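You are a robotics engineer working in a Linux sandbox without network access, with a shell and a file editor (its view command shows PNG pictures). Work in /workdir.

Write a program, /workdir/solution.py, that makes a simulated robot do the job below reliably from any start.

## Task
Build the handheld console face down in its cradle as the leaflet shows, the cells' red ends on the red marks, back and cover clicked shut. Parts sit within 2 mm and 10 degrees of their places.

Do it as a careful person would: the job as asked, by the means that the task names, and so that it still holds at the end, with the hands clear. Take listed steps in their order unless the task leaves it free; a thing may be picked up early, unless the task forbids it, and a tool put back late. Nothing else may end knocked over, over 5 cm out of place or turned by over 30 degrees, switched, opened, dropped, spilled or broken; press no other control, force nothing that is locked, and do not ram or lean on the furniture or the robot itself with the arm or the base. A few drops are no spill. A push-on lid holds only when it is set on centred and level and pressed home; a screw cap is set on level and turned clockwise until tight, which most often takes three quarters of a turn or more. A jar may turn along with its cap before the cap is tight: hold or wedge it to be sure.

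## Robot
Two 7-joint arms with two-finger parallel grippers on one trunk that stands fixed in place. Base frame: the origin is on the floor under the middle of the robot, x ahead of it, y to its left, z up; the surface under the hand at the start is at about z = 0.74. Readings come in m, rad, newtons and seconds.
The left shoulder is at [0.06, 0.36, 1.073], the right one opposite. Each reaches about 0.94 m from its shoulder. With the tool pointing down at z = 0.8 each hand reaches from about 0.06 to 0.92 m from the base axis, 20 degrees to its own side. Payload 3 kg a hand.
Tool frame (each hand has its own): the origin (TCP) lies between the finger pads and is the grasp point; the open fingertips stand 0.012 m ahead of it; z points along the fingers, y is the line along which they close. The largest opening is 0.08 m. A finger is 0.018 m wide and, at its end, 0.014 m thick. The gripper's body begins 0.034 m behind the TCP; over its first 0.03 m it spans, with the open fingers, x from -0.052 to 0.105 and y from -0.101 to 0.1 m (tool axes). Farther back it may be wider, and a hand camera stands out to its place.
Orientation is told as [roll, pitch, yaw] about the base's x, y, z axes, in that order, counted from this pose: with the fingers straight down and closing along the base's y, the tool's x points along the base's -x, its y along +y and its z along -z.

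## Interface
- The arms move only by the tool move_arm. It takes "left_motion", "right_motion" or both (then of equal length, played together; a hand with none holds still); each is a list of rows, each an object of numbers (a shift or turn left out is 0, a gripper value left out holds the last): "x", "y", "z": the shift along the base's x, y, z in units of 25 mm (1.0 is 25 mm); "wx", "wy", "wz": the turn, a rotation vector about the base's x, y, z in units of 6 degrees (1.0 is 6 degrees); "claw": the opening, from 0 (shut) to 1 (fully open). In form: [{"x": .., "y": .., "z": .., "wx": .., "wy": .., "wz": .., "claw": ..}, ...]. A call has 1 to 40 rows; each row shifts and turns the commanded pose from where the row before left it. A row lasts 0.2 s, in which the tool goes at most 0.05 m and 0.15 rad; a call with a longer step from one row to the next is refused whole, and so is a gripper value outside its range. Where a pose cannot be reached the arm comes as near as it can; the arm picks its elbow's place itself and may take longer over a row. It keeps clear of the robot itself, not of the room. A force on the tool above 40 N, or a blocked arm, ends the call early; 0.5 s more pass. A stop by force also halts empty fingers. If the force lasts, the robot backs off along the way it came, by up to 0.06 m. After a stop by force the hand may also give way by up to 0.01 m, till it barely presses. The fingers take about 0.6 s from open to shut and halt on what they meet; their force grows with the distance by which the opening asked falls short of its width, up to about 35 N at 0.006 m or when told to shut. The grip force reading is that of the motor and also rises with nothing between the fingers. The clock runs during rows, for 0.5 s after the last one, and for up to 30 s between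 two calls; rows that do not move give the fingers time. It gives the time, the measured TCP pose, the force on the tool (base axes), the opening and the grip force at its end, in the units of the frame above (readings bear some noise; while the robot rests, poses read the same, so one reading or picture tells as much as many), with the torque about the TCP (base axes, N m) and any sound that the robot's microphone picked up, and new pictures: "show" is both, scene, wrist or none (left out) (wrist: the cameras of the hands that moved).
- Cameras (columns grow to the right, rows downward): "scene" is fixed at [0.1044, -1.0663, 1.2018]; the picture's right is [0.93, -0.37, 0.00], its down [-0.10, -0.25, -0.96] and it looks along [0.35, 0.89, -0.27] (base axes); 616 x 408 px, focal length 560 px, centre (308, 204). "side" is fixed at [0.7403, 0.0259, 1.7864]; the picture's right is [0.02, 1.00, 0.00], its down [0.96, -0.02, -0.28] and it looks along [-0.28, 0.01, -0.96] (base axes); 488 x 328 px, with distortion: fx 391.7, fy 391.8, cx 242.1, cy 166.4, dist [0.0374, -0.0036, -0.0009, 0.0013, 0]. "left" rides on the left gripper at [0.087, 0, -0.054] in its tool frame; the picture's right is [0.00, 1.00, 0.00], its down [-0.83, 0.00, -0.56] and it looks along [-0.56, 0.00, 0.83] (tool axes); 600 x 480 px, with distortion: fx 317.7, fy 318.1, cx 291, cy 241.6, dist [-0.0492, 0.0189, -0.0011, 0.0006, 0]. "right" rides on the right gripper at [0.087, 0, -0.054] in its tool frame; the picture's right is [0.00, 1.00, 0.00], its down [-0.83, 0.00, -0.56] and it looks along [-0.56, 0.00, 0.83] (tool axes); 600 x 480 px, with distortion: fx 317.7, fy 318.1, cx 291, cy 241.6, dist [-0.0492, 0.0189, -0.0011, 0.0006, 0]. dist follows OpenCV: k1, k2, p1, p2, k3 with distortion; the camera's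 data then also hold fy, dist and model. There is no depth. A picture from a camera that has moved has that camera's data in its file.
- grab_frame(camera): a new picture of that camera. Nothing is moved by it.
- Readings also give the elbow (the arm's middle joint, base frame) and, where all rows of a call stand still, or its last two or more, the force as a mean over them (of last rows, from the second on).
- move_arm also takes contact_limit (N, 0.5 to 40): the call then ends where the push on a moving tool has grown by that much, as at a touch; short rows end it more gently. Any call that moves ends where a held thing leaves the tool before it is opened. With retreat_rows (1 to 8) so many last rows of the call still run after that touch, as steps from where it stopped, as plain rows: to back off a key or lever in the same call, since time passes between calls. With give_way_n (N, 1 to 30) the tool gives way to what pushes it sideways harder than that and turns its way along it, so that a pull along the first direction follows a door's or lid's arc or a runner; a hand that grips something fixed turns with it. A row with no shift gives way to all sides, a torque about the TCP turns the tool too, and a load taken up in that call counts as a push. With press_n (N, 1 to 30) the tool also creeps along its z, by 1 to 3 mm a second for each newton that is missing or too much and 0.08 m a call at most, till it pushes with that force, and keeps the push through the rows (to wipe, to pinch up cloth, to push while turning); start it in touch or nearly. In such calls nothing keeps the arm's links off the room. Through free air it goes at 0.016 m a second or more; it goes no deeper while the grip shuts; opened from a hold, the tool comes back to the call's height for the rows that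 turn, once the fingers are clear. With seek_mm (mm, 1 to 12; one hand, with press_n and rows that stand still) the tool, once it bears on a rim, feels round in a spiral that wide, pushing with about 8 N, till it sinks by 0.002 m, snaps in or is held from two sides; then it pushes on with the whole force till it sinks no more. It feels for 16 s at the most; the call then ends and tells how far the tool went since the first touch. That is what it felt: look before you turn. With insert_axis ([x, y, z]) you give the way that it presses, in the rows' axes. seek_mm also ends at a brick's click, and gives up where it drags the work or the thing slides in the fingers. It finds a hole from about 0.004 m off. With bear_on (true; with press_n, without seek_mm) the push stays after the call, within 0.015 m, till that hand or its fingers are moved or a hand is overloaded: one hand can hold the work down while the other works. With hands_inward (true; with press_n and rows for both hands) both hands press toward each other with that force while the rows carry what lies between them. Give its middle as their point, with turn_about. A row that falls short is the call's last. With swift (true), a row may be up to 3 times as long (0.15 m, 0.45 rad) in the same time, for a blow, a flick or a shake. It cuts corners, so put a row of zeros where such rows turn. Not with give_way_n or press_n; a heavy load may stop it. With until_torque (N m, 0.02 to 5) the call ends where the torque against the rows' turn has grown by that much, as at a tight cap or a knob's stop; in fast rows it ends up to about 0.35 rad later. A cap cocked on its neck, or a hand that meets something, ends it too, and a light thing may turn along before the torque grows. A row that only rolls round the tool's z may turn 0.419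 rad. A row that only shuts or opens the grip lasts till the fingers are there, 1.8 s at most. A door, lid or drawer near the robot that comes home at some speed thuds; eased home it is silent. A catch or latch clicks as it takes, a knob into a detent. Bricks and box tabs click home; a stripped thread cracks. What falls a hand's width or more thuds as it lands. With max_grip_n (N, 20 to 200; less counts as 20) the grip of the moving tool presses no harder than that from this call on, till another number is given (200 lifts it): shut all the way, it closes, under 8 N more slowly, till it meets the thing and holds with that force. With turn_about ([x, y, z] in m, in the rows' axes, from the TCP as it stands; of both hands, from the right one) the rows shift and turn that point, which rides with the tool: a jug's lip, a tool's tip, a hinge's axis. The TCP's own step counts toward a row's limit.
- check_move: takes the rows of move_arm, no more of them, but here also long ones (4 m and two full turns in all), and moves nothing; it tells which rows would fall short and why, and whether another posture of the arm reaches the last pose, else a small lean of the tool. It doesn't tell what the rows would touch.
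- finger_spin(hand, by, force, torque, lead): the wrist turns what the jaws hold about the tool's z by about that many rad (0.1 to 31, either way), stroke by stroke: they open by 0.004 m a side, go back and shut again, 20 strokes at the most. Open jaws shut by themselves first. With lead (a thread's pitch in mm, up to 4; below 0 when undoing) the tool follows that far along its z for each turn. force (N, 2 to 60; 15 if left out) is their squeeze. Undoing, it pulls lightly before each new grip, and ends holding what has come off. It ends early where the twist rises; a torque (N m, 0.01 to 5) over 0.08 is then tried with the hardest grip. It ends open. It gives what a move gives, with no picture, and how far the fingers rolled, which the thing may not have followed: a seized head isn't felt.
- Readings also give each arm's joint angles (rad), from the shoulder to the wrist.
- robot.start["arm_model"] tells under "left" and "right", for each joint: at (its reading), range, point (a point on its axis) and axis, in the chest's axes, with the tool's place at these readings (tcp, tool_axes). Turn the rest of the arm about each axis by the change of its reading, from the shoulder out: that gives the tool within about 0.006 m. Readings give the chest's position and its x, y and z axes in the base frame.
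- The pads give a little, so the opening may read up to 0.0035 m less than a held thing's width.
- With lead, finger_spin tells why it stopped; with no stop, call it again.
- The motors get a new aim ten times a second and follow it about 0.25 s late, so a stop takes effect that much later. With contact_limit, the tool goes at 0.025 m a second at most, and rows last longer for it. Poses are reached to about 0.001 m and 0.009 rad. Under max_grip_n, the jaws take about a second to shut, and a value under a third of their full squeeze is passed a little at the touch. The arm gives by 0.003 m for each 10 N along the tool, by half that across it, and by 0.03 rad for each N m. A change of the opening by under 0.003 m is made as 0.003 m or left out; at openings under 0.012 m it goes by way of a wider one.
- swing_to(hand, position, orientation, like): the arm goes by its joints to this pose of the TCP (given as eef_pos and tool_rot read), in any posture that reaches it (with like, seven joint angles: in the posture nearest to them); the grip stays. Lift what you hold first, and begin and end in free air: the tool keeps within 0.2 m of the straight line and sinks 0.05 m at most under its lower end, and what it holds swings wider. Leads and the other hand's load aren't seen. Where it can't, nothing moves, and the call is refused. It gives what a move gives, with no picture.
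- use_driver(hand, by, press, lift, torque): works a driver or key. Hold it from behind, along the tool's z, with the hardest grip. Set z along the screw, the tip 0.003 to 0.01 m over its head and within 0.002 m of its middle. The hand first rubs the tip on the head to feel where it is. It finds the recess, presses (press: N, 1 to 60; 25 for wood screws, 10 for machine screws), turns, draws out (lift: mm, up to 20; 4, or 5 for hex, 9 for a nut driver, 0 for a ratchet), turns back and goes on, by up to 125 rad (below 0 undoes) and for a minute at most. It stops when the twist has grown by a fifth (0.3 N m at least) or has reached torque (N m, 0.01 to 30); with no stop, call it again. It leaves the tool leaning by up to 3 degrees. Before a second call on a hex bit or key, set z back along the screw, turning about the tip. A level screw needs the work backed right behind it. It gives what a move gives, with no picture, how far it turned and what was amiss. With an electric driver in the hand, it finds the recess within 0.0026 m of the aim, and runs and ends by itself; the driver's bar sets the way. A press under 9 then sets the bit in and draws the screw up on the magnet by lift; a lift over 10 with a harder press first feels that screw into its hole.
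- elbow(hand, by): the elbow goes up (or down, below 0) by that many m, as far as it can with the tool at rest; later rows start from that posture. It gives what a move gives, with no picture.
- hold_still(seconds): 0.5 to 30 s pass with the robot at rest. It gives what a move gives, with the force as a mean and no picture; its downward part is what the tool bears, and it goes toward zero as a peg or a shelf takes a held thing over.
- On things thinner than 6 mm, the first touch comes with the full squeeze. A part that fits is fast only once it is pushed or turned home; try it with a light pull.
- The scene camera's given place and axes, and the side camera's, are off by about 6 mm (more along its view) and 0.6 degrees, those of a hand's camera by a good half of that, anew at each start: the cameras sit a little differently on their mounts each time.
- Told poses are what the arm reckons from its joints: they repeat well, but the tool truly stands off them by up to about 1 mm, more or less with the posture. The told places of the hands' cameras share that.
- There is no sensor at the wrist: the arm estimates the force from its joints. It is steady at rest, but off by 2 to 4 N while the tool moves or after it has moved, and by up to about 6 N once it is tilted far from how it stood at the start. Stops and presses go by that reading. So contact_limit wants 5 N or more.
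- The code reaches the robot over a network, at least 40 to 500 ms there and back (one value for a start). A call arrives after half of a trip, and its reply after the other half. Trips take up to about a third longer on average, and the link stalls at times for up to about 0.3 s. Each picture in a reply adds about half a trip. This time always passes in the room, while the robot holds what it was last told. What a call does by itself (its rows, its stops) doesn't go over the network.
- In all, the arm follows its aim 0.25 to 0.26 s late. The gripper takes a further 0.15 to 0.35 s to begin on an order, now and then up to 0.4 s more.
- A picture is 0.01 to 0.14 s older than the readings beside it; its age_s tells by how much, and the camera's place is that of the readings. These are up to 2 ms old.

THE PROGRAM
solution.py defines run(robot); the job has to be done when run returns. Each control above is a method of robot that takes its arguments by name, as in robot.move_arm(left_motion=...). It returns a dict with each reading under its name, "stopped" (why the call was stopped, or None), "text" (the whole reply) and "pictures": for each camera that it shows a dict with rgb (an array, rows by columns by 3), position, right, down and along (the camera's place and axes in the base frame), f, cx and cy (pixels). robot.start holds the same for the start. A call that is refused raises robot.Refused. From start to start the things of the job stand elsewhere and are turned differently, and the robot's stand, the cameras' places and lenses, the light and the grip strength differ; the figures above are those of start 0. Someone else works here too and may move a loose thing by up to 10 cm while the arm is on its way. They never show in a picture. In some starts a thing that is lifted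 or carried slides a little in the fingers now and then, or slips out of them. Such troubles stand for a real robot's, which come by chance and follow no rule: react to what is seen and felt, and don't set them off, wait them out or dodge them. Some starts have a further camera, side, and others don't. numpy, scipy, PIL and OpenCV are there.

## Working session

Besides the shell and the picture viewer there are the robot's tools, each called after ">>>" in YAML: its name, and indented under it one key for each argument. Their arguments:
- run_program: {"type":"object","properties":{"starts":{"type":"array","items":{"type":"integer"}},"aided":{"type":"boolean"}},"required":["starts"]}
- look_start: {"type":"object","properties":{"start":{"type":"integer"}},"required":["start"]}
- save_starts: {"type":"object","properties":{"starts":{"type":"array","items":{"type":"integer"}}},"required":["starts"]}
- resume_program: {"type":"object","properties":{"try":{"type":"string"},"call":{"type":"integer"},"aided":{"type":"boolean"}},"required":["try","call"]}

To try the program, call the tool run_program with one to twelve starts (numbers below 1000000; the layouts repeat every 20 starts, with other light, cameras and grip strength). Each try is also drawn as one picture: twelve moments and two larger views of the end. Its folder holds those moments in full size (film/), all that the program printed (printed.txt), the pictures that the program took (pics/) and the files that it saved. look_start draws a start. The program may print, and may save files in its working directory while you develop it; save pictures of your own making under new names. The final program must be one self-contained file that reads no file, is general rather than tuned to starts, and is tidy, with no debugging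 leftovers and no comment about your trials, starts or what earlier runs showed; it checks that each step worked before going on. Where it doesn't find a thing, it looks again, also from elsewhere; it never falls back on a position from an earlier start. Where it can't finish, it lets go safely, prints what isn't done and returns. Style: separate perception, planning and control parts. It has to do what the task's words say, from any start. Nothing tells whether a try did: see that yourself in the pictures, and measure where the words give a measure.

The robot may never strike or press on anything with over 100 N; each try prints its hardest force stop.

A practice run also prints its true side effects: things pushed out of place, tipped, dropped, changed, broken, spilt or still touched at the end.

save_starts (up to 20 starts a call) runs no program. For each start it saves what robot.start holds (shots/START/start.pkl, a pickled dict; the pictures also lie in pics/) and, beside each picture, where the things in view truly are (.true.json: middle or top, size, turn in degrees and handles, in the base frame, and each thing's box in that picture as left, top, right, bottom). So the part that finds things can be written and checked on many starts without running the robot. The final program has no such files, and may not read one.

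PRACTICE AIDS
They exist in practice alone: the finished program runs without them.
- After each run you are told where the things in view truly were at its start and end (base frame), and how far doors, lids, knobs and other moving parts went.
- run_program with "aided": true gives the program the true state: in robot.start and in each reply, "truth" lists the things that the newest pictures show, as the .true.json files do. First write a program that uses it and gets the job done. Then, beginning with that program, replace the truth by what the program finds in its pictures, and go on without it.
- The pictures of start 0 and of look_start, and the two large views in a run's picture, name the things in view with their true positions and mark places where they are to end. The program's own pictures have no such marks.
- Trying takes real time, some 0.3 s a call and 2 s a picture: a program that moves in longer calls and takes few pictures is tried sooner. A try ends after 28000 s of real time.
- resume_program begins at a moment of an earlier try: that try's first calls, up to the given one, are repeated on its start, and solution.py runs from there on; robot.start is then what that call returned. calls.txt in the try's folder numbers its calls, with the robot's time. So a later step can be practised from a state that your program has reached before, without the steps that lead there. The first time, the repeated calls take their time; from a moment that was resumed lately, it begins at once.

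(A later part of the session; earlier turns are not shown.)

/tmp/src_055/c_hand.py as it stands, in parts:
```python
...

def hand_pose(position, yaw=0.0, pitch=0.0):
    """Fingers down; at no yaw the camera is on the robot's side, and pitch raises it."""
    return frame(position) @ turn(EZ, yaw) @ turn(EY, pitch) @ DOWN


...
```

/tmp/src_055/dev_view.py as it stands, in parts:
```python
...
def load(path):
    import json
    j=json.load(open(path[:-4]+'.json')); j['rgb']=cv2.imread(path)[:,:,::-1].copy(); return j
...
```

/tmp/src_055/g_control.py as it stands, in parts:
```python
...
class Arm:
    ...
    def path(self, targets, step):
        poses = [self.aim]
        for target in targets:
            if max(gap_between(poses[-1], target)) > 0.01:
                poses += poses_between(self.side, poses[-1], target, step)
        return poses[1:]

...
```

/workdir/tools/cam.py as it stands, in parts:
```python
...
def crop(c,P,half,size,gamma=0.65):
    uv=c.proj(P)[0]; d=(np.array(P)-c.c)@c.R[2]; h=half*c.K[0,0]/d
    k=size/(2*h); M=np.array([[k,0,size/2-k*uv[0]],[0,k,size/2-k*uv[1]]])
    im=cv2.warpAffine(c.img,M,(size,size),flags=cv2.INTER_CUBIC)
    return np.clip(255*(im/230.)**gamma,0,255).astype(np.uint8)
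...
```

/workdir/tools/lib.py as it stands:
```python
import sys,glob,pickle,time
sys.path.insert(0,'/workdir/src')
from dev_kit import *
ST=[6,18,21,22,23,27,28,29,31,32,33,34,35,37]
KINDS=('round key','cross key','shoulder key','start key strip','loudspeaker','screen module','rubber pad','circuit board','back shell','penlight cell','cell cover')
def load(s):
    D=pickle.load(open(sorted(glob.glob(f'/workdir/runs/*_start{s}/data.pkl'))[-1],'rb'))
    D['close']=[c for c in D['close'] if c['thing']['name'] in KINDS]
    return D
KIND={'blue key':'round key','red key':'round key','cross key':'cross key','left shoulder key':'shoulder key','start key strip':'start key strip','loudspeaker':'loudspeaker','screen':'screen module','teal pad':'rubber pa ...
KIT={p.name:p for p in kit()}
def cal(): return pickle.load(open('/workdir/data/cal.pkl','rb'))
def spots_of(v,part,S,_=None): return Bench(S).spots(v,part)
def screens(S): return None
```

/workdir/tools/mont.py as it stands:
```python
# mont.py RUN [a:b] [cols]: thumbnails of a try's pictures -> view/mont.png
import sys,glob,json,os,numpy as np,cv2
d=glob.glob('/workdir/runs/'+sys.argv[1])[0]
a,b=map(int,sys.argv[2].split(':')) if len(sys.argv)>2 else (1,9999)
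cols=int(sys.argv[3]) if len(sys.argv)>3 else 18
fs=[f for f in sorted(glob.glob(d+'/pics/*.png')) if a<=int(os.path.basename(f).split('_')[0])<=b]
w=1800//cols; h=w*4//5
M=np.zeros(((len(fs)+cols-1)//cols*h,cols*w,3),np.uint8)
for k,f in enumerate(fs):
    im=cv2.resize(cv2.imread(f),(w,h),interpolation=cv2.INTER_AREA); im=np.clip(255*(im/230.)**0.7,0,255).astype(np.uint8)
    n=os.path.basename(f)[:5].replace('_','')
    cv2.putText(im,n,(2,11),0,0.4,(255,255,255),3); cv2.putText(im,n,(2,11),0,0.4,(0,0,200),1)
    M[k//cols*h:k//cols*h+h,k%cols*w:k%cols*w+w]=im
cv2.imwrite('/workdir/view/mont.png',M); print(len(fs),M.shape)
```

View /workdir/runs/055_start168/film.png

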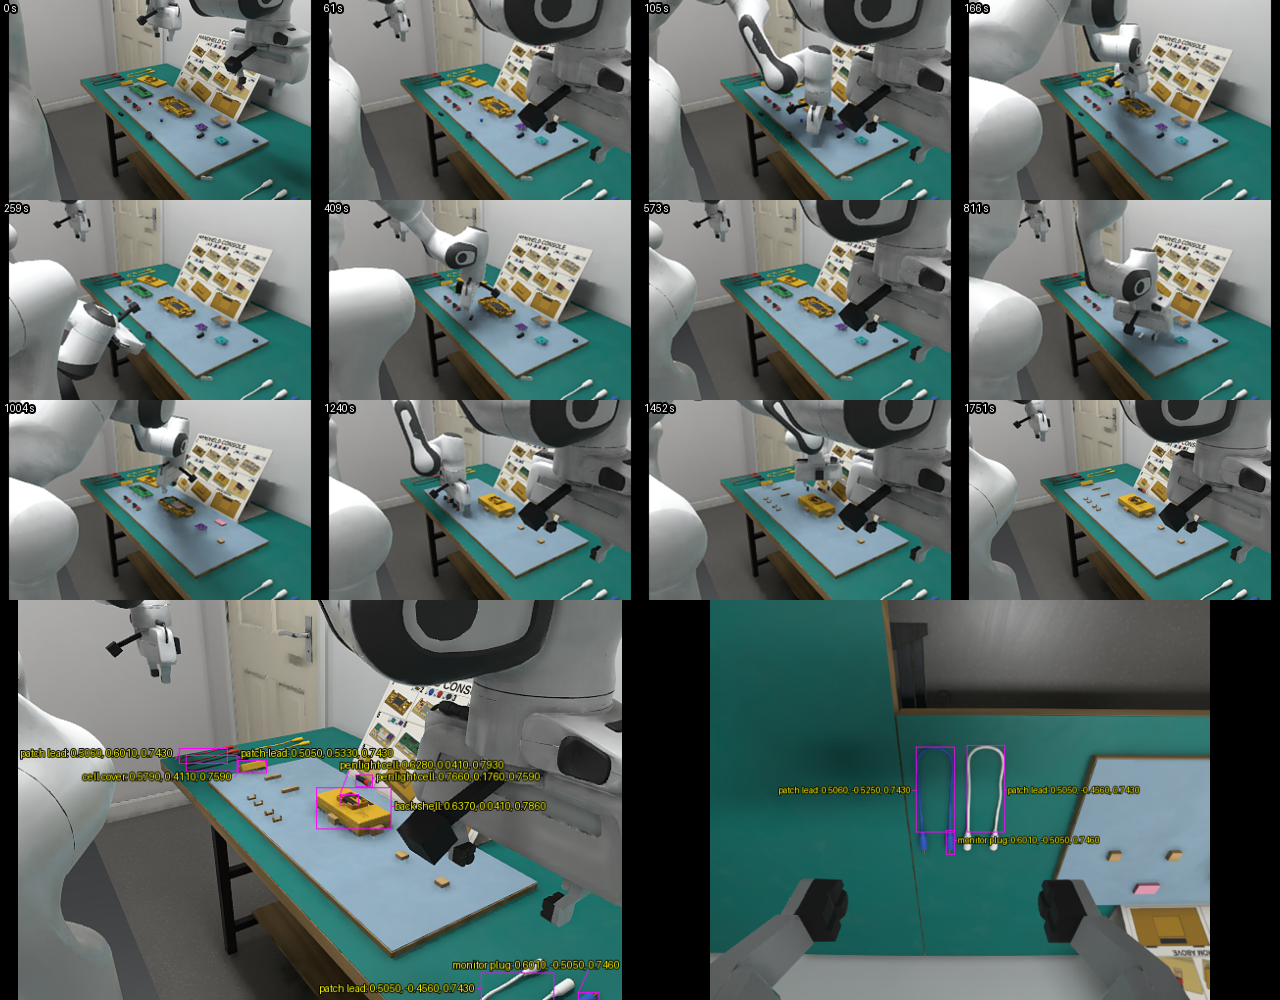

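```bash
cd /workdir; cat > tools/crop.py <<'E'
# crop.py RUN x y z half [a:b]: crops round a base-frame point (m) from all wrist pictures that show it
import sys,glob,json,os,numpy as np,cv2
d=glob.glob('/workdir/runs/'+sys.argv[1])[0]; P=np.array(list(map(float,sys.argv[2:5]))); half=float(sys.argv[5]); a,b=map(int,sys.argv[6].split(':'))
ims=[]
for f in sorted(glob.glob(d+'/pics/*.png')):
    n=int(os.path.basename(f).split('_')[0])
    if not a<=n<=b or not os.path.exists(f[:-3]+'json'): continue
    j=json.load(open(f[:-3]+'json')); q=np.array([j['right'],j['down'],j['along']])@(P-j['position'])
    if q[2]<=0: continue
    u=j['f']*q[:2]/q[2]+(j['cx'],j['cy'])
    if not(30<u[0]<570 and 30<u[1]<450): continue
    k=150/(half*j['f']/q[2]); im=cv2.warpAffine(cv2.imread(f),np.array([[k,0,150-k*u[0]],[0,k,150-k*u[1]]]),(300,300),flags=cv2.INTER_CUBIC)
    im=np.clip(255*(im/230.)**0.7,0,255).astype(np.uint8); cv2.putText(im,'%d %.0f'%(n,q[2]*1000),(2,14),0,0.5,(0,0,220),2); ims.append((q[2],im))
ims=[i for _,i in sorted(ims,key=lambda o:o[0])[:12]]; cols=4
M=np.zeros(((len(ims)+cols-1)//cols*300,cols*300,3),np.uint8)
for k,i in enumerate(ims): M[k//cols*300:k//cols*300+300,k%cols*300:k%cols*300+300]=i
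cv2.imwrite('/workdir/view/crop.png',M); print(len(ims))
E
python3 tools/crop.py 055_start168 0.766 0.176 0.759 0.06 600:730; sed -n 1,228p src/d_vision.py; cat src/c_hand.py
```

```text
12
from c_hand import *

# ======================================================================
# Perception: fitting a shape's edges to pictures.
# ======================================================================

FAINT = 0.06


def sample(image, pixels, method=cv2.INTER_LINEAR):
    """The image's values at an array of pixel places, rows by columns by 2."""
    return cv2.remap(image, np.float32(pixels), None, method)


# The rays on which materials lie in log(R/G), log(B/G), with the board's mat as the origin.
PALETTE = dict(mat=[(-0.05, 0), (0.01, 0)], table=[(-0.25, -0.1), (-0.5, -0.14), (-2.5, -0.19)],
               grey=[(0.13, -0.06), (0.2, -0.13)], teal=[(-0.65, -0.07), (-2.5, -0.05)],
               blue=[(-0.02, 0.3), (-0.2, 0.5), (-1, 0.8)], purple=[(0.36, 0.25), (0.9, 1.1)],
               red=[(0.6, -0.1), (2.5, -0.35)], yellow=[(0.37, -0.68), (0.55, -2.5)], tan=[(0.33, -0.3), (0.44, -0.52)],
               orange=[(0.56, -0.45), (0.8, -1.4)], green=[(-0.08, -0.27), (-1.3, -0.9)])
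COLOURS = list(PALETTE) + ['black', 'white']


@lru_cache(maxsize=None)
def palette_chart():
    """The nearest material for each chroma, in steps of 0.01 from -2.5."""
    chart = np.zeros((len(PALETTE), 501, 501), np.uint8)
    for layer, ray in zip(chart, PALETTE.values()):
        cv2.polylines(layer, [np.int32(np.rint(np.array(ray) * 100 + 250))], False, 1)
    return np.argmin([cv2.distanceTransform(1 - layer, cv2.DIST_L2, 5) for layer in chart], 0).astype(np.uint8)


def share(labels, colours):
    return np.isin(labels, [COLOURS.index(name) for name in colours]).mean()


class View:
    """A picture from a hand's camera, with the hand as it stood."""

    def __init__(self, picture, hand, opening, mount, mat_colour):
        self.rgb, self.mat_colour = np.asarray(picture['rgb']), mat_colour
        self.smooth = cv2.GaussianBlur(self.rgb.astype(np.float32), (0, 0), 0.7)
        self.hand, self.opening, self.pose = hand, opening, hand @ mount
        self.focal = np.array([picture['f'], picture.get('fy', picture['f'])])
        self.centre = np.array([picture['cx'], picture['cy']])
        self.distortion = np.array(picture.get('dist', np.zeros(5)), float)

    @property
    def eye(self):
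        return self.pose[:3, 3]

    @property
    def fingers(self):
        return [s.moved(self.hand) for s in fingertips(self.opening) + shanks(self.opening)]

    def project(self, points):
        p = (points - self.eye) @ self.pose[:3, :3]
        flat = np.clip(p[..., :2] / np.maximum(p[..., 2:], 1.0), -2, 2)
        x, y = flat[..., 0], flat[..., 1]
        k1, k2, p1, p2, k3 = self.distortion
        r = x * x + y * y
        bent = [x * k + 2 * p1 * x * y + p2 * (r + 2 * x * x), y * k + 2 * p2 * x * y + p1 * (r + 2 * y * y)]
        return np.stack(bent, -1) * self.focal + self.centre

    def rays(self, pixels):
        flat = (np.atleast_2d(pixels) - self.centre) / self.focal
        flat = cv2.undistortPoints(flat[:, None], np.eye(3), self.distortion)[:, 0]
        return unit(np.c_[flat, np.ones(len(flat))] @ self.pose[:3, :3].T)

    def on_level(self, pixels, z):
        rays = self.rays(pixels)
        return self.eye + rays * ((z - self.eye[2]) / np.minimum(rays[:, 2:], -0.05))

    def shows(self, pixels, margin=3):
        return ((pixels > margin) & (pixels < np.array(self.rgb.shape[1::-1]) - 1 - margin)).all(-1)

    def edges_of(self, shape, pose, blockers=()):
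        """The shape's edge points and tangents (its own axes) that nothing hides from this camera."""
        points, tangents = shape.seen_edges(carry(inverse(pose), self.eye))
        placed = carry(pose, points)
        seen = self.shows(self.project(placed))
        for solid, margin in [(s, 0.3) for s in self.fingers] + [(s, -0.05) for s in blockers]:
            seen &= ~solid.hides(placed, self.eye, margin)
        return points[seen], tangents[seen]

    @cached_property
    def ray_grid(self):
        """The rays of every third pixel."""
        rows, columns = np.mgrid[1:self.rgb.shape[0]:3, 1:self.rgb.shape[1]:3]
        return self.rays(np.c_[columns.ravel(), rows.ravel()]).reshape(*rows.shape, 3)

    def covered(self, solids, margin, floor):
        """The pixels on which these solids, grown by the margin, lie in front of a floor at this height."""
        ends = self.eye + self.ray_grid * ((floor - self.eye[2]) / np.minimum(self.ray_grid[..., 2:], -0.05))
        mask = np.zeros(ends.shape[:2], bool)
        for solid in solids:
            mask |= solid.hides(ends, self.eye, margin)
        return cv2.resize(np.float32(mask), self.rgb.shape[1::-1]) > 0.5

    @cached_property
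    def labels(self):
        """Each pixel's place in COLOURS. Black and white are told by the light on the bench round about."""
        image = (cv2.GaussianBlur(self.smooth, (0, 0), 0.7) + 2) / self.mat_colour
        a, b = (np.clip(np.rint(np.log(image[..., k] / image[..., 1]) * 100 + 250), 0, 500).astype(int) for k in (0, 2))
        labels = palette_chart()[b, a]
        mat, table, grey = (labels == COLOURS.index(name) for name in ('mat', 'table', 'grey'))
        light, bench = image[..., 1] / np.where(table, 0.7, 1).astype(np.float32), np.float32(mat | table)
        shade = light / (cv2.blur(light * bench, (75, 75)) + 0.01) * (cv2.blur(bench, (75, 75)) + 0.01)
        labels[(mat | table) & (shade < 0.5) | grey & (shade < 0.72)] = COLOURS.index('black')
        labels[grey & (shade > 1.02)] = COLOURS.index('white')
        return labels

    def coloured(self, colours):
        return np.isin(self.labels, [COLOURS.index(name) for name in colours])

    @cached_property
    def ridges(self):
        """The picture's edges as ridges of one height and width, each with its direction as a doubled angle."""
        image = cv2.GaussianBlur(self.smooth, (0, 0), 0.5)
        scale = 1 / (image.mean(2, keepdims=True) + 25)
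        gy, gx = (np.gradient(image, axis=k) * scale for k in (0, 1))
        doubled = np.stack([(gx * gx - gy * gy).sum(2), (2 * gx * gy).sum(2)], -1)
        power, angle = np.linalg.norm(doubled, axis=2), np.arctan2(doubled[..., 1], doubled[..., 0]) / 2
        across, places = np.stack([np.cos(angle), np.sin(angle)], -1), np.indices(power.shape)[::-1].transpose(1, 2, 0)
        crest = (power >= sample(power, places + across)) & (power > sample(power, places - across))
        return 2.2 * cv2.GaussianBlur(doubled * (crest / (power + FAINT ** 2))[..., None].astype(np.float32), (0, 0), 0.9)

    def support(self, points, tangents):
        """How well an edge in the picture bears out each edge point (poses by points), from about 0 to 1."""
        pixels = self.project(points)
        x, y = np.moveaxis(unit(self.project(points + 0.1 * tangents) - pixels + 1e-12), -1, 0)
        return (sample(self.ridges, pixels) * np.stack([y * y - x * x, -2 * x * y], -1)).sum(-1)

    def find_edges(self, points, tangents, reach):
        """Looks across each edge point for the picture's edge, up to reach pixels away.

        Gives its offset in pixels, its weight, and the pixels by which the point crosses the edge per mm.
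        """
        pixels = self.project(points)
        along = unit(self.project(points + 0.1 * tangents) - pixels + 1e-12)
        across = np.c_[-along[:, 1], along[:, 0]]
        steps = np.arange(-reach - 1, reach + 1.01, 0.5)
        line = pixels[:, None] + steps[:, None] * across[:, None]
        profile = np.mean([sample(self.smooth, line + k * along[:, None], cv2.INTER_CUBIC) for k in (-1, 0, 1)], 0)
        slope = np.linalg.norm(profile[:, 2:] - profile[:, :-2], axis=2) / (profile.mean((1, 2))[:, None] + 25)
        before, here, after, steps = slope[:, :-2], slope[:, 1:-1], slope[:, 2:], steps[2:-2]
        score = ((here >= before) & (here > after)) * np.sqrt(abs(here)) * np.exp(-0.5 * (steps / (0.6 * reach)) ** 2)
        best = np.arange(len(points)), score.argmax(1)
        before, here, after = before[best], here[best], after[best]
        offset = steps[best[1]] + 0.25 * np.clip((before - after) / np.minimum(before - 2 * here + after, -1e-6), -1, 1)
        found = (score[best] > 0) & self.shows(pixels, reach + 2)
        weight = found * here ** 2 / (here ** 2 + FAINT ** 2) / (1 + (offset / (0.3 * reach)) ** 2) ** 2
        gradient = np.stack([((self.project(points + 0.05 * e) - pixels) * across).sum(1) / 0.05 for e in np.eye(3)], 1)
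        return offset, weight, gradient


def stiffness(spread, axes=np.eye(3)):
    """The weight of a belief in a pose, from its spread in mm and degrees along the given axes."""
    both = np.kron(np.eye(2), axes)
    return both @ np.diag((np.array(spread, float) * np.repeat([1, np.pi / 180], 3)) ** -2) @ both.T


def supports(views, shape, poses, blockers=()):
    """How well the pictures' edges bear out each of some poses that lie close together."""
    poses, totals, count = np.array(poses), np.zeros(len(poses)), 1
    for view in views:
        points, tangents = view.edges_of(shape, poses[len(poses) // 2], blockers)
        count += len(points)
        for batch in np.array_split(np.arange(len(poses)), 1 + len(poses) * len(points) // 20000) if len(points) else ():
            axes = poses[batch, :3, :3].transpose(0, 2, 1)
            totals[batch] += view.support(points @ axes + poses[batch, None, :3, 3], tangents @ axes).sum(1)
    return totals / count


def scan(views, shape, pose, directions, reach, step, blockers=()):
    """The best of the poses that are shifted from this one along the directions, and its support."""
    run = np.arange(-int(reach / step), int(reach / step) + 1) * step
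    poses = [shifted(pose, np.dot(amounts, directions)) for amounts in product(run, repeat=len(directions))]
    scores = supports(views, shape, poses, blockers)
    return poses[scores.argmax()], scores.max()


def fit(views, shape, pose, belief, reaches=(4, 3, 2, 2), blockers=(), believed=None):
    """The pose near the given one at which the shape's edges lie on the pictures', and its support."""
    believed = pose if believed is None else believed
    for turn_number, reach in enumerate(reaches):
        if turn_number % 2 == 0:
            edges = [(view, *view.edges_of(shape, pose, blockers)) for view in views]
        normal, pull = belief.copy(), belief @ twist_between(pose, believed)
        for view, points, tangents in edges:
            if len(points):
                points = carry(pose, points)
                offset, weight, gradient = view.find_edges(points, tangents @ pose[:3, :3].T, reach)
                rows = np.c_[gradient, np.cross(points - pose[:3, 3], gradient)]
                normal += rows.T @ (rows * weight[:, None])
                pull += rows.T @ (weight * offset)
        pose = nudged(pose, np.linalg.solve(normal, pull))
    return pose, supports(views, shape, [pose], blockers)[0]


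def calibrate(views, shape, pose, mount, reaches, height_spread=30.0):
    """Fits the level shape's pose and the camera's mount together; each view may be off a little by itself."""
    slop = np.array([twist_between(view.hand @ mount, view.pose) for view in views])
    for reach in reaches:
        normal = np.zeros((12 + slop.size,) * 2)
        pull = np.zeros(len(normal))
        normal[:6, :6] = stiffness((30, 30, height_spread, 0.002, 0.002, 30))
        normal[6:12, 6:12] = stiffness((5, 5, 5, 1, 1, 1))
        normal[12:, 12:] = np.kron(np.eye(len(views)), stiffness((0.15, 0.15, 0.15, 0.02, 0.02, 0.02)))
        pull[12:] = -normal[12:, 12:] @ slop.ravel()
        for i, view in enumerate(views):
            view.pose = nudged(view.hand @ mount, slop[i])
            points, tangents = view.edges_of(shape, pose)
            points = carry(pose, points)
            offset, weight, gradient = view.find_edges(points, tangents @ pose[:3, :3].T, reach)
            by_camera = -np.c_[gradient, np.cross(points - view.eye, gradient)]
            rows = np.zeros((len(points), len(normal)))
            rows[:, :6] = np.c_[gradient, np.cross(points - pose[:3, 3], gradient)]
            rows[:, 6:12] = by_camera @ np.kron(np.eye(2), view.hand[:3, :3])
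            rows[:, 12 + 6 * i:18 + 6 * i] = by_camera
            normal += 0.3 * rows.T @ (rows * weight[:, None])
            pull += 0.3 * rows.T @ (weight * offset)
        change = np.linalg.solve(normal, pull)
        pose, mount, slop = nudged(pose, change[:6]), nudged(mount, change[6:12]), slop + change[12:].reshape(-1, 6)
    for view in views:
        view.pose = view.hand @ mount
    return pose, mount
from b_models import *

# ======================================================================
# The hand, in the tool's axes.
# ======================================================================

DOWN = np.diag([-1.0, 1.0, -1.0, 1.0])
TIP = 12.2
FINGER_HALF, FINGER_THICK, FULL_OPENING = 8.75, 14.5, 80.0
LENS = frame((87, 0, -54)) @ turn(EY, -34.2) @ turn(EZ, 90)
PALM = [box(32, 101, (-100, -34)), box((-52, -32), 13, (-80, -40)), box((32, 99), 25, (-85, -47)),
        box((32, 108), 25, (-85, -62)), disc(0, 0, 65, (-160, -100)), disc(0, 0, 110, (-260, -175))]


def hand_pose(position, yaw=0.0, pitch=0.0):
    """Fingers down; at no yaw the camera is on the robot's side, and pitch raises it."""
    return frame(position) @ turn(EZ, yaw) @ turn(EY, pitch) @ DOWN


def fingertips(inner, outer=None):
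    """The room that the fingertips take while they go from one opening to another."""
    outer = inner if outer is None else outer
    return [box(FINGER_HALF, (s * inner / 2, s * (outer / 2 + FINGER_THICK)), (-5.6, TIP)) for s in SIDES]


def shanks(opening):
    return [box(10.5, (s * (opening / 2 + 8), s * (opening / 2 + 27)), (-34, -5.6)) for s in SIDES]
```

View /workdir/view/crop.png

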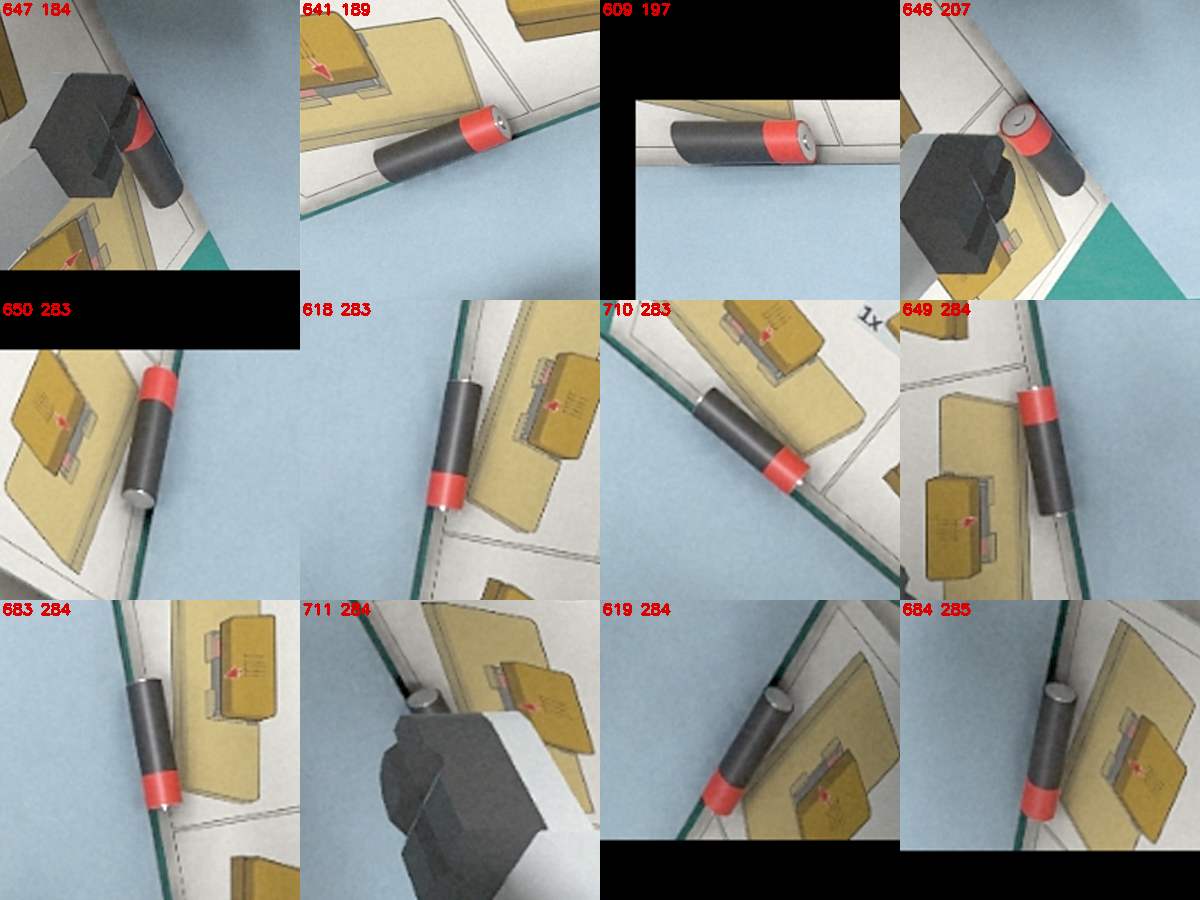

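```bash
cd /workdir; cat exp/j1.py; sed -n 1,25p tools/kv.py; python3 - <<'E'
import glob,json,numpy as np
out=set()
for d in sorted(glob.glob('/workdir/shots/*')):
    L=S=None
    for f in glob.glob(d+'/**/*.true.json',recursive=True):
        j=json.load(open(f)); j=j if isinstance(j,list) else j.get('things',j)
        for t in j:
            if 'leaflet' in t['name']: L=t
            if t['name']=='front shell': S=t
    if L and S: out.add((int(d.split('/')[-1])%20,*np.round(1000*(np.array(L['centre'])-S['centre'])).tolist(),str(L.get('size')),L.get('tilt')))
for o in sorted(out): print(o)
E
awk '{print $1,$2,$4}' runs/055_start168/calls.txt | sed -n 545,590p | tr '\n' ';'; ls runs/055_start168/pics | grep png | awk -F_ '$1>575 && $1<630' | tr '\n' ' '
```

```text
def save_state(sc,k):
    pickle.dump(dict(k=k,t=DEV['t'],arms={s:(a.mount,a.offset,a.mat_colour,a.easy_posture) for s,a in sc.crew.arms.items()},side=sc.crew.arm.side,shell=sc.bench.shell,cradle=sc.bench.cradle,boxes=[(x.pose,x.half) for x in sc.bench.boxes],
        emptied=sc.emptied,overview=[dict(pack(v),rgb=cv2.imencode('.png',v.rgb)[1],mount=inverse(v.hand)@v.pose,mat=v.mat_colour) for v in sc.overview]),open('state%d.pkl'%k,'wb'))
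def load_state(sc,f,parts):
    D=pickle.load(open(f,'rb'))
    for s,(m,o,c,*e) in D['arms'].items():
        a=sc.crew.arms[s]; a.mount,a.mat_colour=m,c; a.correct(o); a.easy_posture=e[0] if e else dict(left=[0.14,-0.164,0.099,2.197,0.017,1.107,0.23],right=[0.365,-0.089,0.091,2.36,0.01,0.869,0.447])[s]
    sc.crew.arm=sc.crew.arms[D['side']]; sc.bench.shell=D['shell']; sc.bench.cradle=D.get('cradle',D['shell']); sc.bench.boxes=[Solid(p,h) for p,h in D['boxes']]; sc.bench.seated+=parts[:D['k']]; sc.emptied=D['emptied']
    sc.overview=[unpack(dict(v,rgb=cv2.imdecode(v['rgb'],1)),v['mount'],v['mat']) for v in D['overview']]; sc.bench.leaflet=find_leaflet(sc.overview,sc.bench.cradle)
real_run=run
def run(robot):
    import traceback
    try:
        if not RESUME: real_run(robot)
        else:
            crew=Crew(robot,TABLE_HEIGHT); sc=Scout(crew); bench=DEV['bench']=crew.bench; parts=kit(); load_state(sc,RESUME,parts)
            for k in range(len(bench.seated),UPTO):
                log(parts[k].name.upper()); save_state(sc,k)
                crew.persist(Fitter(sc,parts[k]).step,24,'seat'); bench.seated.append(parts[k])
            crew.stand_clear()
    except Exception: log(traceback.format_exc()); print('CRASH',traceback.format_exc()[-300:])
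    dump(); print(len(DEV['bench'].seated),'parts, t',DEV['t'],'setbacks',sum('SETBACK' in l for l in DEV['log']))
# kv.py RUN tags part [max] [half] [plain]: draws the kept views
from lib import *
def kept(run):
    d=sorted(glob.glob(f'/workdir/runs/{run}' if '_' in run else f'/workdir/runs/*_start{run}'))[-1]
    f=open(d+'/keep.pkl','rb'); K=[]
    while f.peek(1): k=pickle.load(f); K+=k if isinstance(k,list) else [k]
    return K
def views(k): return [unpack(dict(v,rgb=cv2.imdecode(v['rgb'],1)),v['mount'],v['mat']) for v in k['views']]
def bench_of(k):
    B=Bench(k['bench'][-1] if len(k['bench'])>3 else k['bench'][0]); B.shell=k['bench'][0]; B.seated=[KIT[n] for n in k['bench'][1]]; B.boxes=[Solid(p,h) for p,h in k['bench'][2]]; return B
if __name__=='__main__':
    K=kept(sys.argv[1]); tags=sys.argv[2].split(','); parts=sys.argv[3].split(','); rng=[float(x) for x in sys.argv[4].split(':')] if len(sys.argv)>4 else [0,1e9]
    half=float(sys.argv[5]) if len(sys.argv)>5 else 0; plain=len(sys.argv)>6; ims=[]
    for k in K:
        if k['tag'] in tags and any(p in k.get('part','') for p in parts) and rng[0]<=k['t']<=rng[1]:
            for v in views(k):
                if 'pose' in k and half>=0:
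                    part=KIT[k['part']]; im=draw(v,[] if plain else [(part.shape,k['pose'])],carry(k['pose'],part.middle),half or part.shape.radius*1.15+8,330)
                else: im=draw(v,[],size=440)
                ims.append(label(im,'%s %s %.0f'%(k['tag'],k.get('part',''),k['t'])))
    ims=ims[:16]; grid(ims,min(len(ims),4 if half>=0 else 3),'kv'); print(len(ims))
545 1327.3 move_arm;546 1328.9 move_arm;547 1330.5 move_arm;548 1331.9 move_arm;549 1334.9 move_arm;550 1337.4 move_arm;551 1341.3 move_arm;552 1344.0 move_arm;553 1347.3 move_arm;554 1351.6 move_arm;555 1356.2 move_arm;556 1358.7 move_arm;557 1362.5 move_arm;558 1367.4 move_arm;559 1369.6 move_arm;560 1371.9 move_arm;561 1374.1 move_arm;562 1377.4 move_arm;563 1381.2 move_arm;564 1383.8 move_arm;565 1386.1 move_arm;566 1388.1 move_arm;567 1393.9 move_arm;568 1396.5 move_arm;569 1399.1 move_arm;570 1401.7 move_arm;571 1405.1 move_arm;572 1408.4 move_arm;573 1410.6 move_arm;574 1418.3 move_arm;575 1420.5 move_arm;576 1423.1 move_arm;577 1426.5 move_arm;578 1431.8 move_arm;579 1435.2 move_arm;580 1442.3 move_arm;581 1445.3 move_arm;582 1448.3 move_arm;583 1452.0 move_arm;584 1454.4 move_arm;585 1460.0 move_arm;586 1461.9 move_arm;587 1477.0 move_arm;588 1479.1 move_arm;589 1481.5 move_arm;590 1483.6 move_arm;578_left.png 579_left.png 580_left.png 590_left.png 591_left.png 592_left.png 593_left.png 594_left.png 596_left.png 598_left.png 599_left.png 600_left.png 601_left.png 605_left.png 606_left.png 608_left.png 609_left.png 610_left.png 611_left.png 612_left.png 613_left.png 614_left.png 615_left.png 616_left.png 617_left.png 618_left.png 619_left.png 620_left.png 623_right.png 624_right.png 625_right.png 626_right.png 627_right.png 628_right.png 629_right.png 
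```

View /workdir/runs/055_start174/film.png

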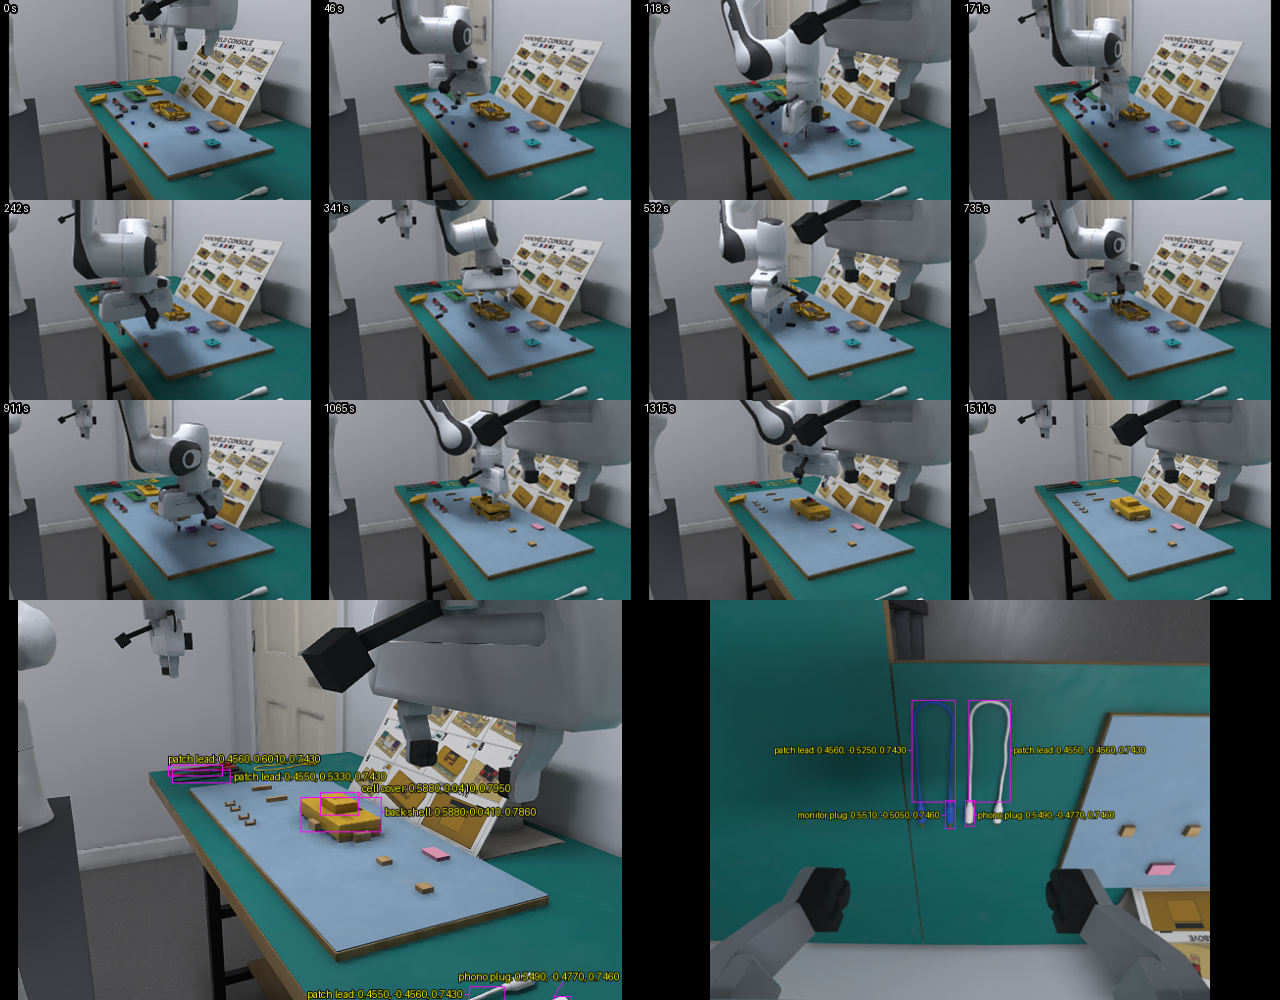

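```bash
cd /workdir; ls runs/055_start174; ls runs/055_start174/pics | tail -3; python3 - <<'E'
import glob,json,os,numpy as np
d='/workdir/runs/055_start174'
for f in sorted(glob.glob(d+'/pics/*.json'))[-62:]:
    j=json.load(open(f)); print(os.path.basename(f)[:5],np.round(1000*np.array(j['position'])).astype(int),np.round(j['along'],2),np.round(j['right'],2),j.get('t',''))
E
awk '{printf "%s:%s ", $1,$2} $4!="move_arm"{printf "(%s) ",$4}' runs/055_start174/calls.txt | tail -c 1500
```

```text
calls.txt
film
film.png
pics
printed.txt
solution.py
593_left.png
594_left.json
594_left.png
457_l [610  41 880] [-0.56  0.   -0.83] [-0. -1.  0.] 
458_l [665  42 864] [-0.56  0.   -0.83] [ 0. -1. -0.] 
459_l [413 126 846] [ 0.56  0.   -0.83] [0.   1.   0.01] 
460_l [360 126 830] [ 0.56  0.   -0.83] [0.   1.   0.01] 
464_l [360 127 848] [ 0.56 -0.01 -0.83] [ 0.01  1.   -0.  ] 
466_l [666  40 871] [-0.56 -0.   -0.83] [-0. -1.  0.] 
471_l [665  40 865] [-0.56  0.   -0.83] [-0.01 -1.    0.  ] 
475_l [580  40 940] [-0.  0. -1.] [ 0. -1. -0.] 
476_l [673  40 903] [-0.68  0.   -0.74] [-0.01 -1.    0.  ] 
477_l [596 133 904] [-0.11 -0.66 -0.74] [ 0.99 -0.17  0.  ] 
487_l [578  40 941] [ 0.01 -0.   -1.  ] [-0.34  0.94 -0.01] 
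488_l [491   8 904] [ 0.63  0.23 -0.74] [-0.34  0.94  0.  ] 
489_l [531 122 904] [ 0.34 -0.58 -0.74] [ 0.86  0.5  -0.  ] 
490_l [447 218 949] [ 0.01 -0.   -1.  ] [0.87 0.5  0.01] 
491_l [403 294 864] [ 0.34 -0.58 -0.74] [0.87 0.5  0.  ] 
492_l [363 183 864] [ 0.63  0.23 -0.74] [-0.34  0.94  0.  ] 
494_l [629  39 877] [-0.56  0.   -0.83] [-0.01 -1.   -0.  ] 
496_l [684  40 862] [-0.56  0.   -0.83] [-0. -1. -0.] 
497_l [478 214 845] [-0.56  0.   -0.83] [-0. -1. -0.] 
498_l [508 215 837] [-0.56  0.   -0.83] [ 0. -1. -0.] 
500_l [447 216 952] [-0. -0. -1.] [ 0.64 -0.77  0.  ] 
501_l [517 275 865] [-0.51 -0.43 -0.74] [ 0.64 -0.76  0.  ] 
502_l [403 294 865] [ 0.33 -0.58 -0.74] [ 0.87  0.5  -0.  ] 
503_l [362 184 865] [ 0.63  0.22 -0.74] [-0.34  0.94 -0.  ] 
504_l [432 126 864] [ 0.11  0.66 -0.74] [-0.99  0.17  0.  ] 
506_l [566  40 879] [ 0.56 -0.   -0.83] [0. 1. 0.] 
507_l [510  41 862] [ 0.56  0.   -0.83] [0. 1. 0.] 
508_l [415 216 846] [ 0.56  0.   -0.83] [-0.  1.  0.] 
509_l [360 215 830] [ 0.57  0.   -0.82] [-0.  1.  0.] 
513_l [361 215 848] [ 0.56  0.   -0.83] [-0.01  1.   -0.  ] 
514_l [509  41 870] [ 0.56 -0.   -0.83] [-0.  1. -0.] 
516_l [510  40 865] [ 0.56 -0.   -0.83] [-0.  1. -0.] 
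519_l [596  41 940] [ 0.  0. -1.] [-0.64  0.77 -0.  ] 
520_l [524 -20 904] [ 0.52  0.43 -0.74] [-0.64  0.77  0.  ] 
522_l [524 101 904] [ 0.52 -0.43 -0.74] [0.64 0.77 0.  ] 
533_l [596  41 941] [ 0.  0. -1.] [-0.65  0.76 -0.  ] 
534_l [524 -21 904] [ 0.52  0.43 -0.74] [-0.65  0.76 -0.01] 
535_l [524 100 903] [ 0.52 -0.43 -0.74] [0.64 0.77 0.01] 
536_l [395 294 952] [ 0. -0. -1.] [0.34 0.94 0.  ] 
537_l [298 321 863] [ 0.63 -0.23 -0.74] [0.34 0.94 0.  ] 
538_l [408 385 863] [-0.11 -0.66 -0.74] [ 0.98 -0.17  0.  ] 
540_l [458  30 962] [-0.  0. -1.] [ 0.64 -0.76 -0.  ] 
541_l [342 301 824] [ 0.74 -0.25 -0.63] [0.43 0.89 0.15] 
542_l [300 326 796] [ 0.74 -0.25 -0.63] [0.43 0.89 0.15] 
548_l [300 327 813] [ 0.73 -0.25 -0.64] [0.43 0.89 0.14] 
549_l [434 114 832] [ 0.15 -0.54 -0.83] [0.97 0.26 0.  ] 
553_l [457  31 963] [ 0.   -0.01 -1.  ] [0.99 0.17 0.  ] 
554_l [440 128 877] [ 0.12 -0.66 -0.74] [ 0.98  0.17 -0.  ] 
555_l [550  66 876] [-0.63 -0.23 -0.74] [ 0.34 -0.94  0.  ] 
557_l [588  72 873] [ 0.   -0.56 -0.83] [1. 0. 0.] 
558_l [588 127 858] [ 0.   -0.56 -0.83] [1. 0. 0.] 
559_l [448  61 841] [ 0.14 -0.54 -0.83] [0.97 0.25 0.  ] 
560_l [435 115 826] [ 0.14 -0.54 -0.83] [0.97 0.25 0.  ] 
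564_l [435 114 843] [ 0.14 -0.54 -0.83] [0.97 0.26 0.  ] 
565_l [588 128 876] [ 0.01 -0.57 -0.82] [1. 0. 0.] 
575_l [588 127 872] [ 0.   -0.56 -0.83] [1. 0. 0.] 
580_l [589  41 957] [ 0.   -0.01 -1.  ] [ 0.98 -0.17  0.  ] 
581_l [606 142 917] [-0.11 -0.66 -0.74] [ 0.99 -0.17  0.  ] 
582_l [691  40 918] [-0.67  0.   -0.74] [-0. -1.  0.] 
592_l [588  40 957] [ 0.01  0.   -1.  ] [-0.34  0.94  0.  ] 
593_l [492   4 918] [ 0.63  0.23 -0.74] [-0.34  0.94 -0.  ] 
594_l [537 128 918] [ 0.34 -0.58 -0.74] [0.87 0.5  0.01] 
1151.1 406:1152.9 407:1155.2 408:1156.6 409:1159.0 410:1161.0 411:1170.7 412:1171.9 413:1173.7 414:1175.3 415:1176.9 416:1178.4 417:1179.6 418:1181.6 419:1183.4 420:1186.2 421:1188.8 422:1192.8 423:1197.9 424:1202.7 425:1204.7 426:1207.7 427:1209.7 428:1211.6 429:1213.6 430:1215.6 431:1217.6 432:1220.7 433:1223.3 434:1227.2 435:1231.8 436:1235.0 437:1239.0 438:1241.0 (check_move) 439:1247.7 440:1249.5 441:1253.2 442:1254.9 443:1256.9 444:1261.3 445:1264.7 446:1268.7 447:1272.7 448:1276.1 449:1278.5 (check_move) 450:1282.2 451:1284.0 452:1287.3 453:1289.1 454:1291.4 455:1292.8 456:1295.2 457:1297.1 458:1301.4 459:1303.2 460:1304.4 461:1306.8 462:1308.6 463:1312.3 464:1315.0 465:1318.8 466:1322.3 467:1327.1 468:1329.1 469:1332.2 470:1334.2 471:1336.1 472:1338.1 473:1340.1 474:1342.0 475:1344.0 476:1347.7 477:1350.3 478:1354.2 479:1358.8 480:1362.2 481:1366.2 482:1369.6 (check_move) 483:1373.4 484:1378.9 485:1380.9 486:1383.2 487:1384.6 488:1386.2 489:1388.4 490:1390.3 491:1395.6 492:1397.8 493:1399.8 494:1401.5 495:1405.1 496:1408.4 497:1412.4 498:1415.3 (check_move) 499:1418.8 500:1420.9 501:1424.2 502:1426.4 503:1428.7 504:1430.1 505:1432.2 506:1434.2 507:1437.7 508:1439.6 509:1441.2 510:1442.7 511:1444.3 512:1445.9 513:1447.5 514:1449.0 515:1450.6 516:1452.2 517:1453.3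 518:1456.8 519:1458.6 520:1460.4 521:1463.3 522:1466.0 523:1469.8 524:1477.1 525:1481.8 526:1483.8 527:1486.7 528:1488.7 529:1490.6 530:1492.6 531:1494.6 532:1496.5 533:1499.6 534:1502.3 535:1506.2 536:1511.1 
```

```bash
cd /workdir; python3 tools/mont.py 055_start174 497:500 3; python3 - <<'E'
import glob,json,numpy as np
f=glob.glob('/workdir/shots/*/**/*.true.json',recursive=True); print(len(f),f[:2]); j=json.load(open(f[0])); print(type(j), str(j)[:600])
E
```

```text
3 (480, 1800, 3)
80 ['/workdir/shots/3/pics/000_side.true.json', '/workdir/shots/3/pics/000_scene.true.json']
<class 'dict'> {'time_s': 0.0, 'things': [{'name': 'cross key', 'centre': [0.511, 0.033, 0.759], 'size': [0.028, 0.028, 0.01], 'yaw': -160.0, 'tilt': 0, 'foot_top_z': [0.754, 0.764], 'box': [245, 185, 252, 192]}, {'name': 'round key', 'centre': [0.542, -0.067, 0.759], 'size': [0.013, 0.013, 0.01], 'yaw': 14.0, 'tilt': 0, 'foot_top_z': [0.754, 0.764]}, {'name': 'start key strip', 'centre': [0.392, -0.285, 0.744], 'size': [0.032, 0.009, 0.01], 'yaw': 85.0, 'tilt': 74, 'foot_top_z': [0.738, 0.749]}, {'name': 'shoulder key', 'centre': [0.391, -0.166, 0.753], 'size': [0.031, 0.009, 0.01], 'yaw': -171.0, 'tilt': 3
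```

View /workdir/view/mont.png

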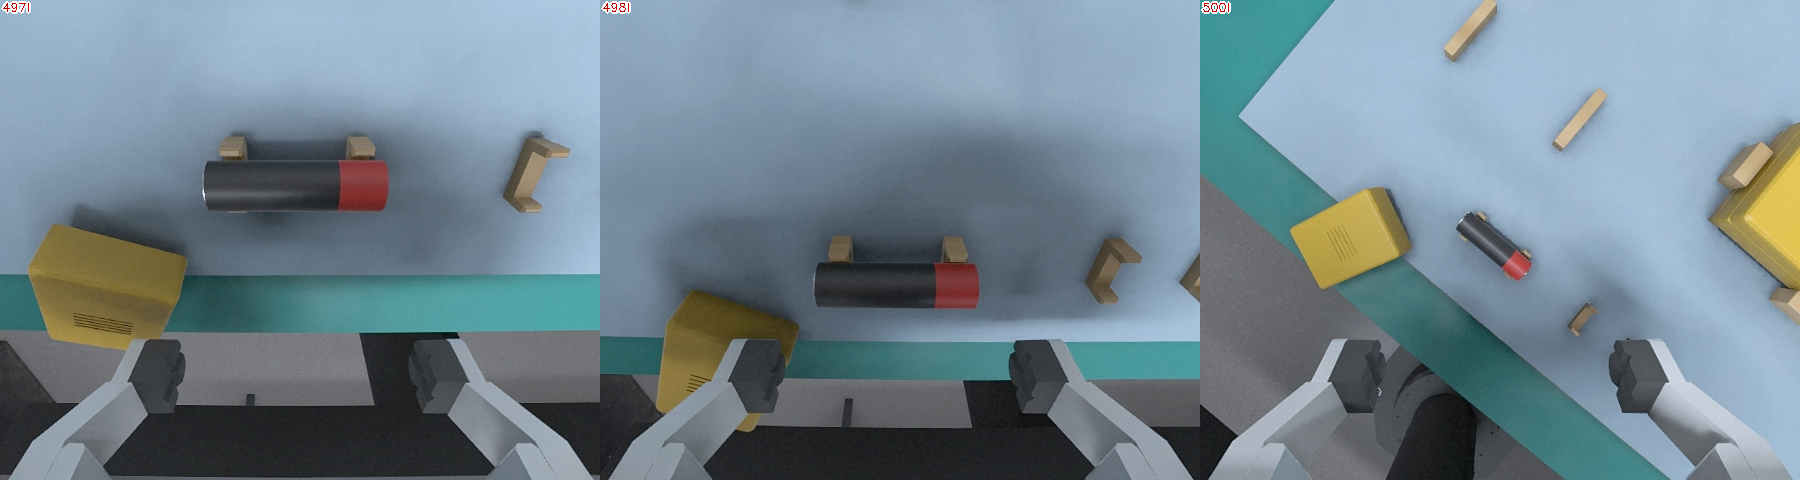

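```bash
cd /workdir; python3 - <<'E'
import glob,json,numpy as np
out=set()
for d in sorted(glob.glob('/workdir/shots/*')):
    L=S=C=None
    for f in glob.glob(d+'/**/*.true.json',recursive=True):
        for t in json.load(open(f))['things']:
            if 'leaflet' in t['name']: L=t
            if t['name']=='front shell': S=t
            if t['name']=='cell cover': C=t
    print(d[15:],L and S and np.round(1000*(np.array(L['centre'])-S['centre'])),L and (L['size'],L['tilt']),C and (C['tilt'],C['foot_top_z'],S and np.round(1000*(np.array(C['centre'])-S['centre']))))
E
```

```text
0 None None (0, [0.754, 0.772], array([-152.,  341.,   -7.]))
1 None None (0, [0.754, 0.772], None)
10 None None (0, [0.754, 0.772], array([-149.,  303.,   -7.]))
11 None None (19, [0.74, 0.779], None)
12 None None (17, [0.74, 0.778], array([-199.,  172.,  -11.]))
13 None None (0, [0.754, 0.772], None)
14 None None (19, [0.74, 0.782], None)
15 None None (0, [0.754, 0.772], None)
16 None None (0, [0.754, 0.772], None)
17 None None (0, [0.754, 0.772], array([-164.,  274.,   -7.]))
18 None None (20, [0.74, 0.772], array([-194.,  357.,  -14.]))
19 None None (20, [0.74, 0.783], array([-186.,  340.,   -8.]))
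2 None None (0, [0.754, 0.772], None)
3 None None (24, [0.74, 0.774], None)
4 None None (27, [0.74, 0.783], array([-49., 365.,  -9.]))
5 None None (19, [0.74, 0.782], array([-167.,  357.,   -9.]))
6 None None (0, [0.754, 0.772], array([-102.,  359.,   -7.]))
7 None None (0, [0.754, 0.772], array([-172.,  260.,   -7.]))
8 None None (26, [0.74, 0.779], array([-58., 369., -11.]))
9 None None (0, [0.754, 0.772], None)
```

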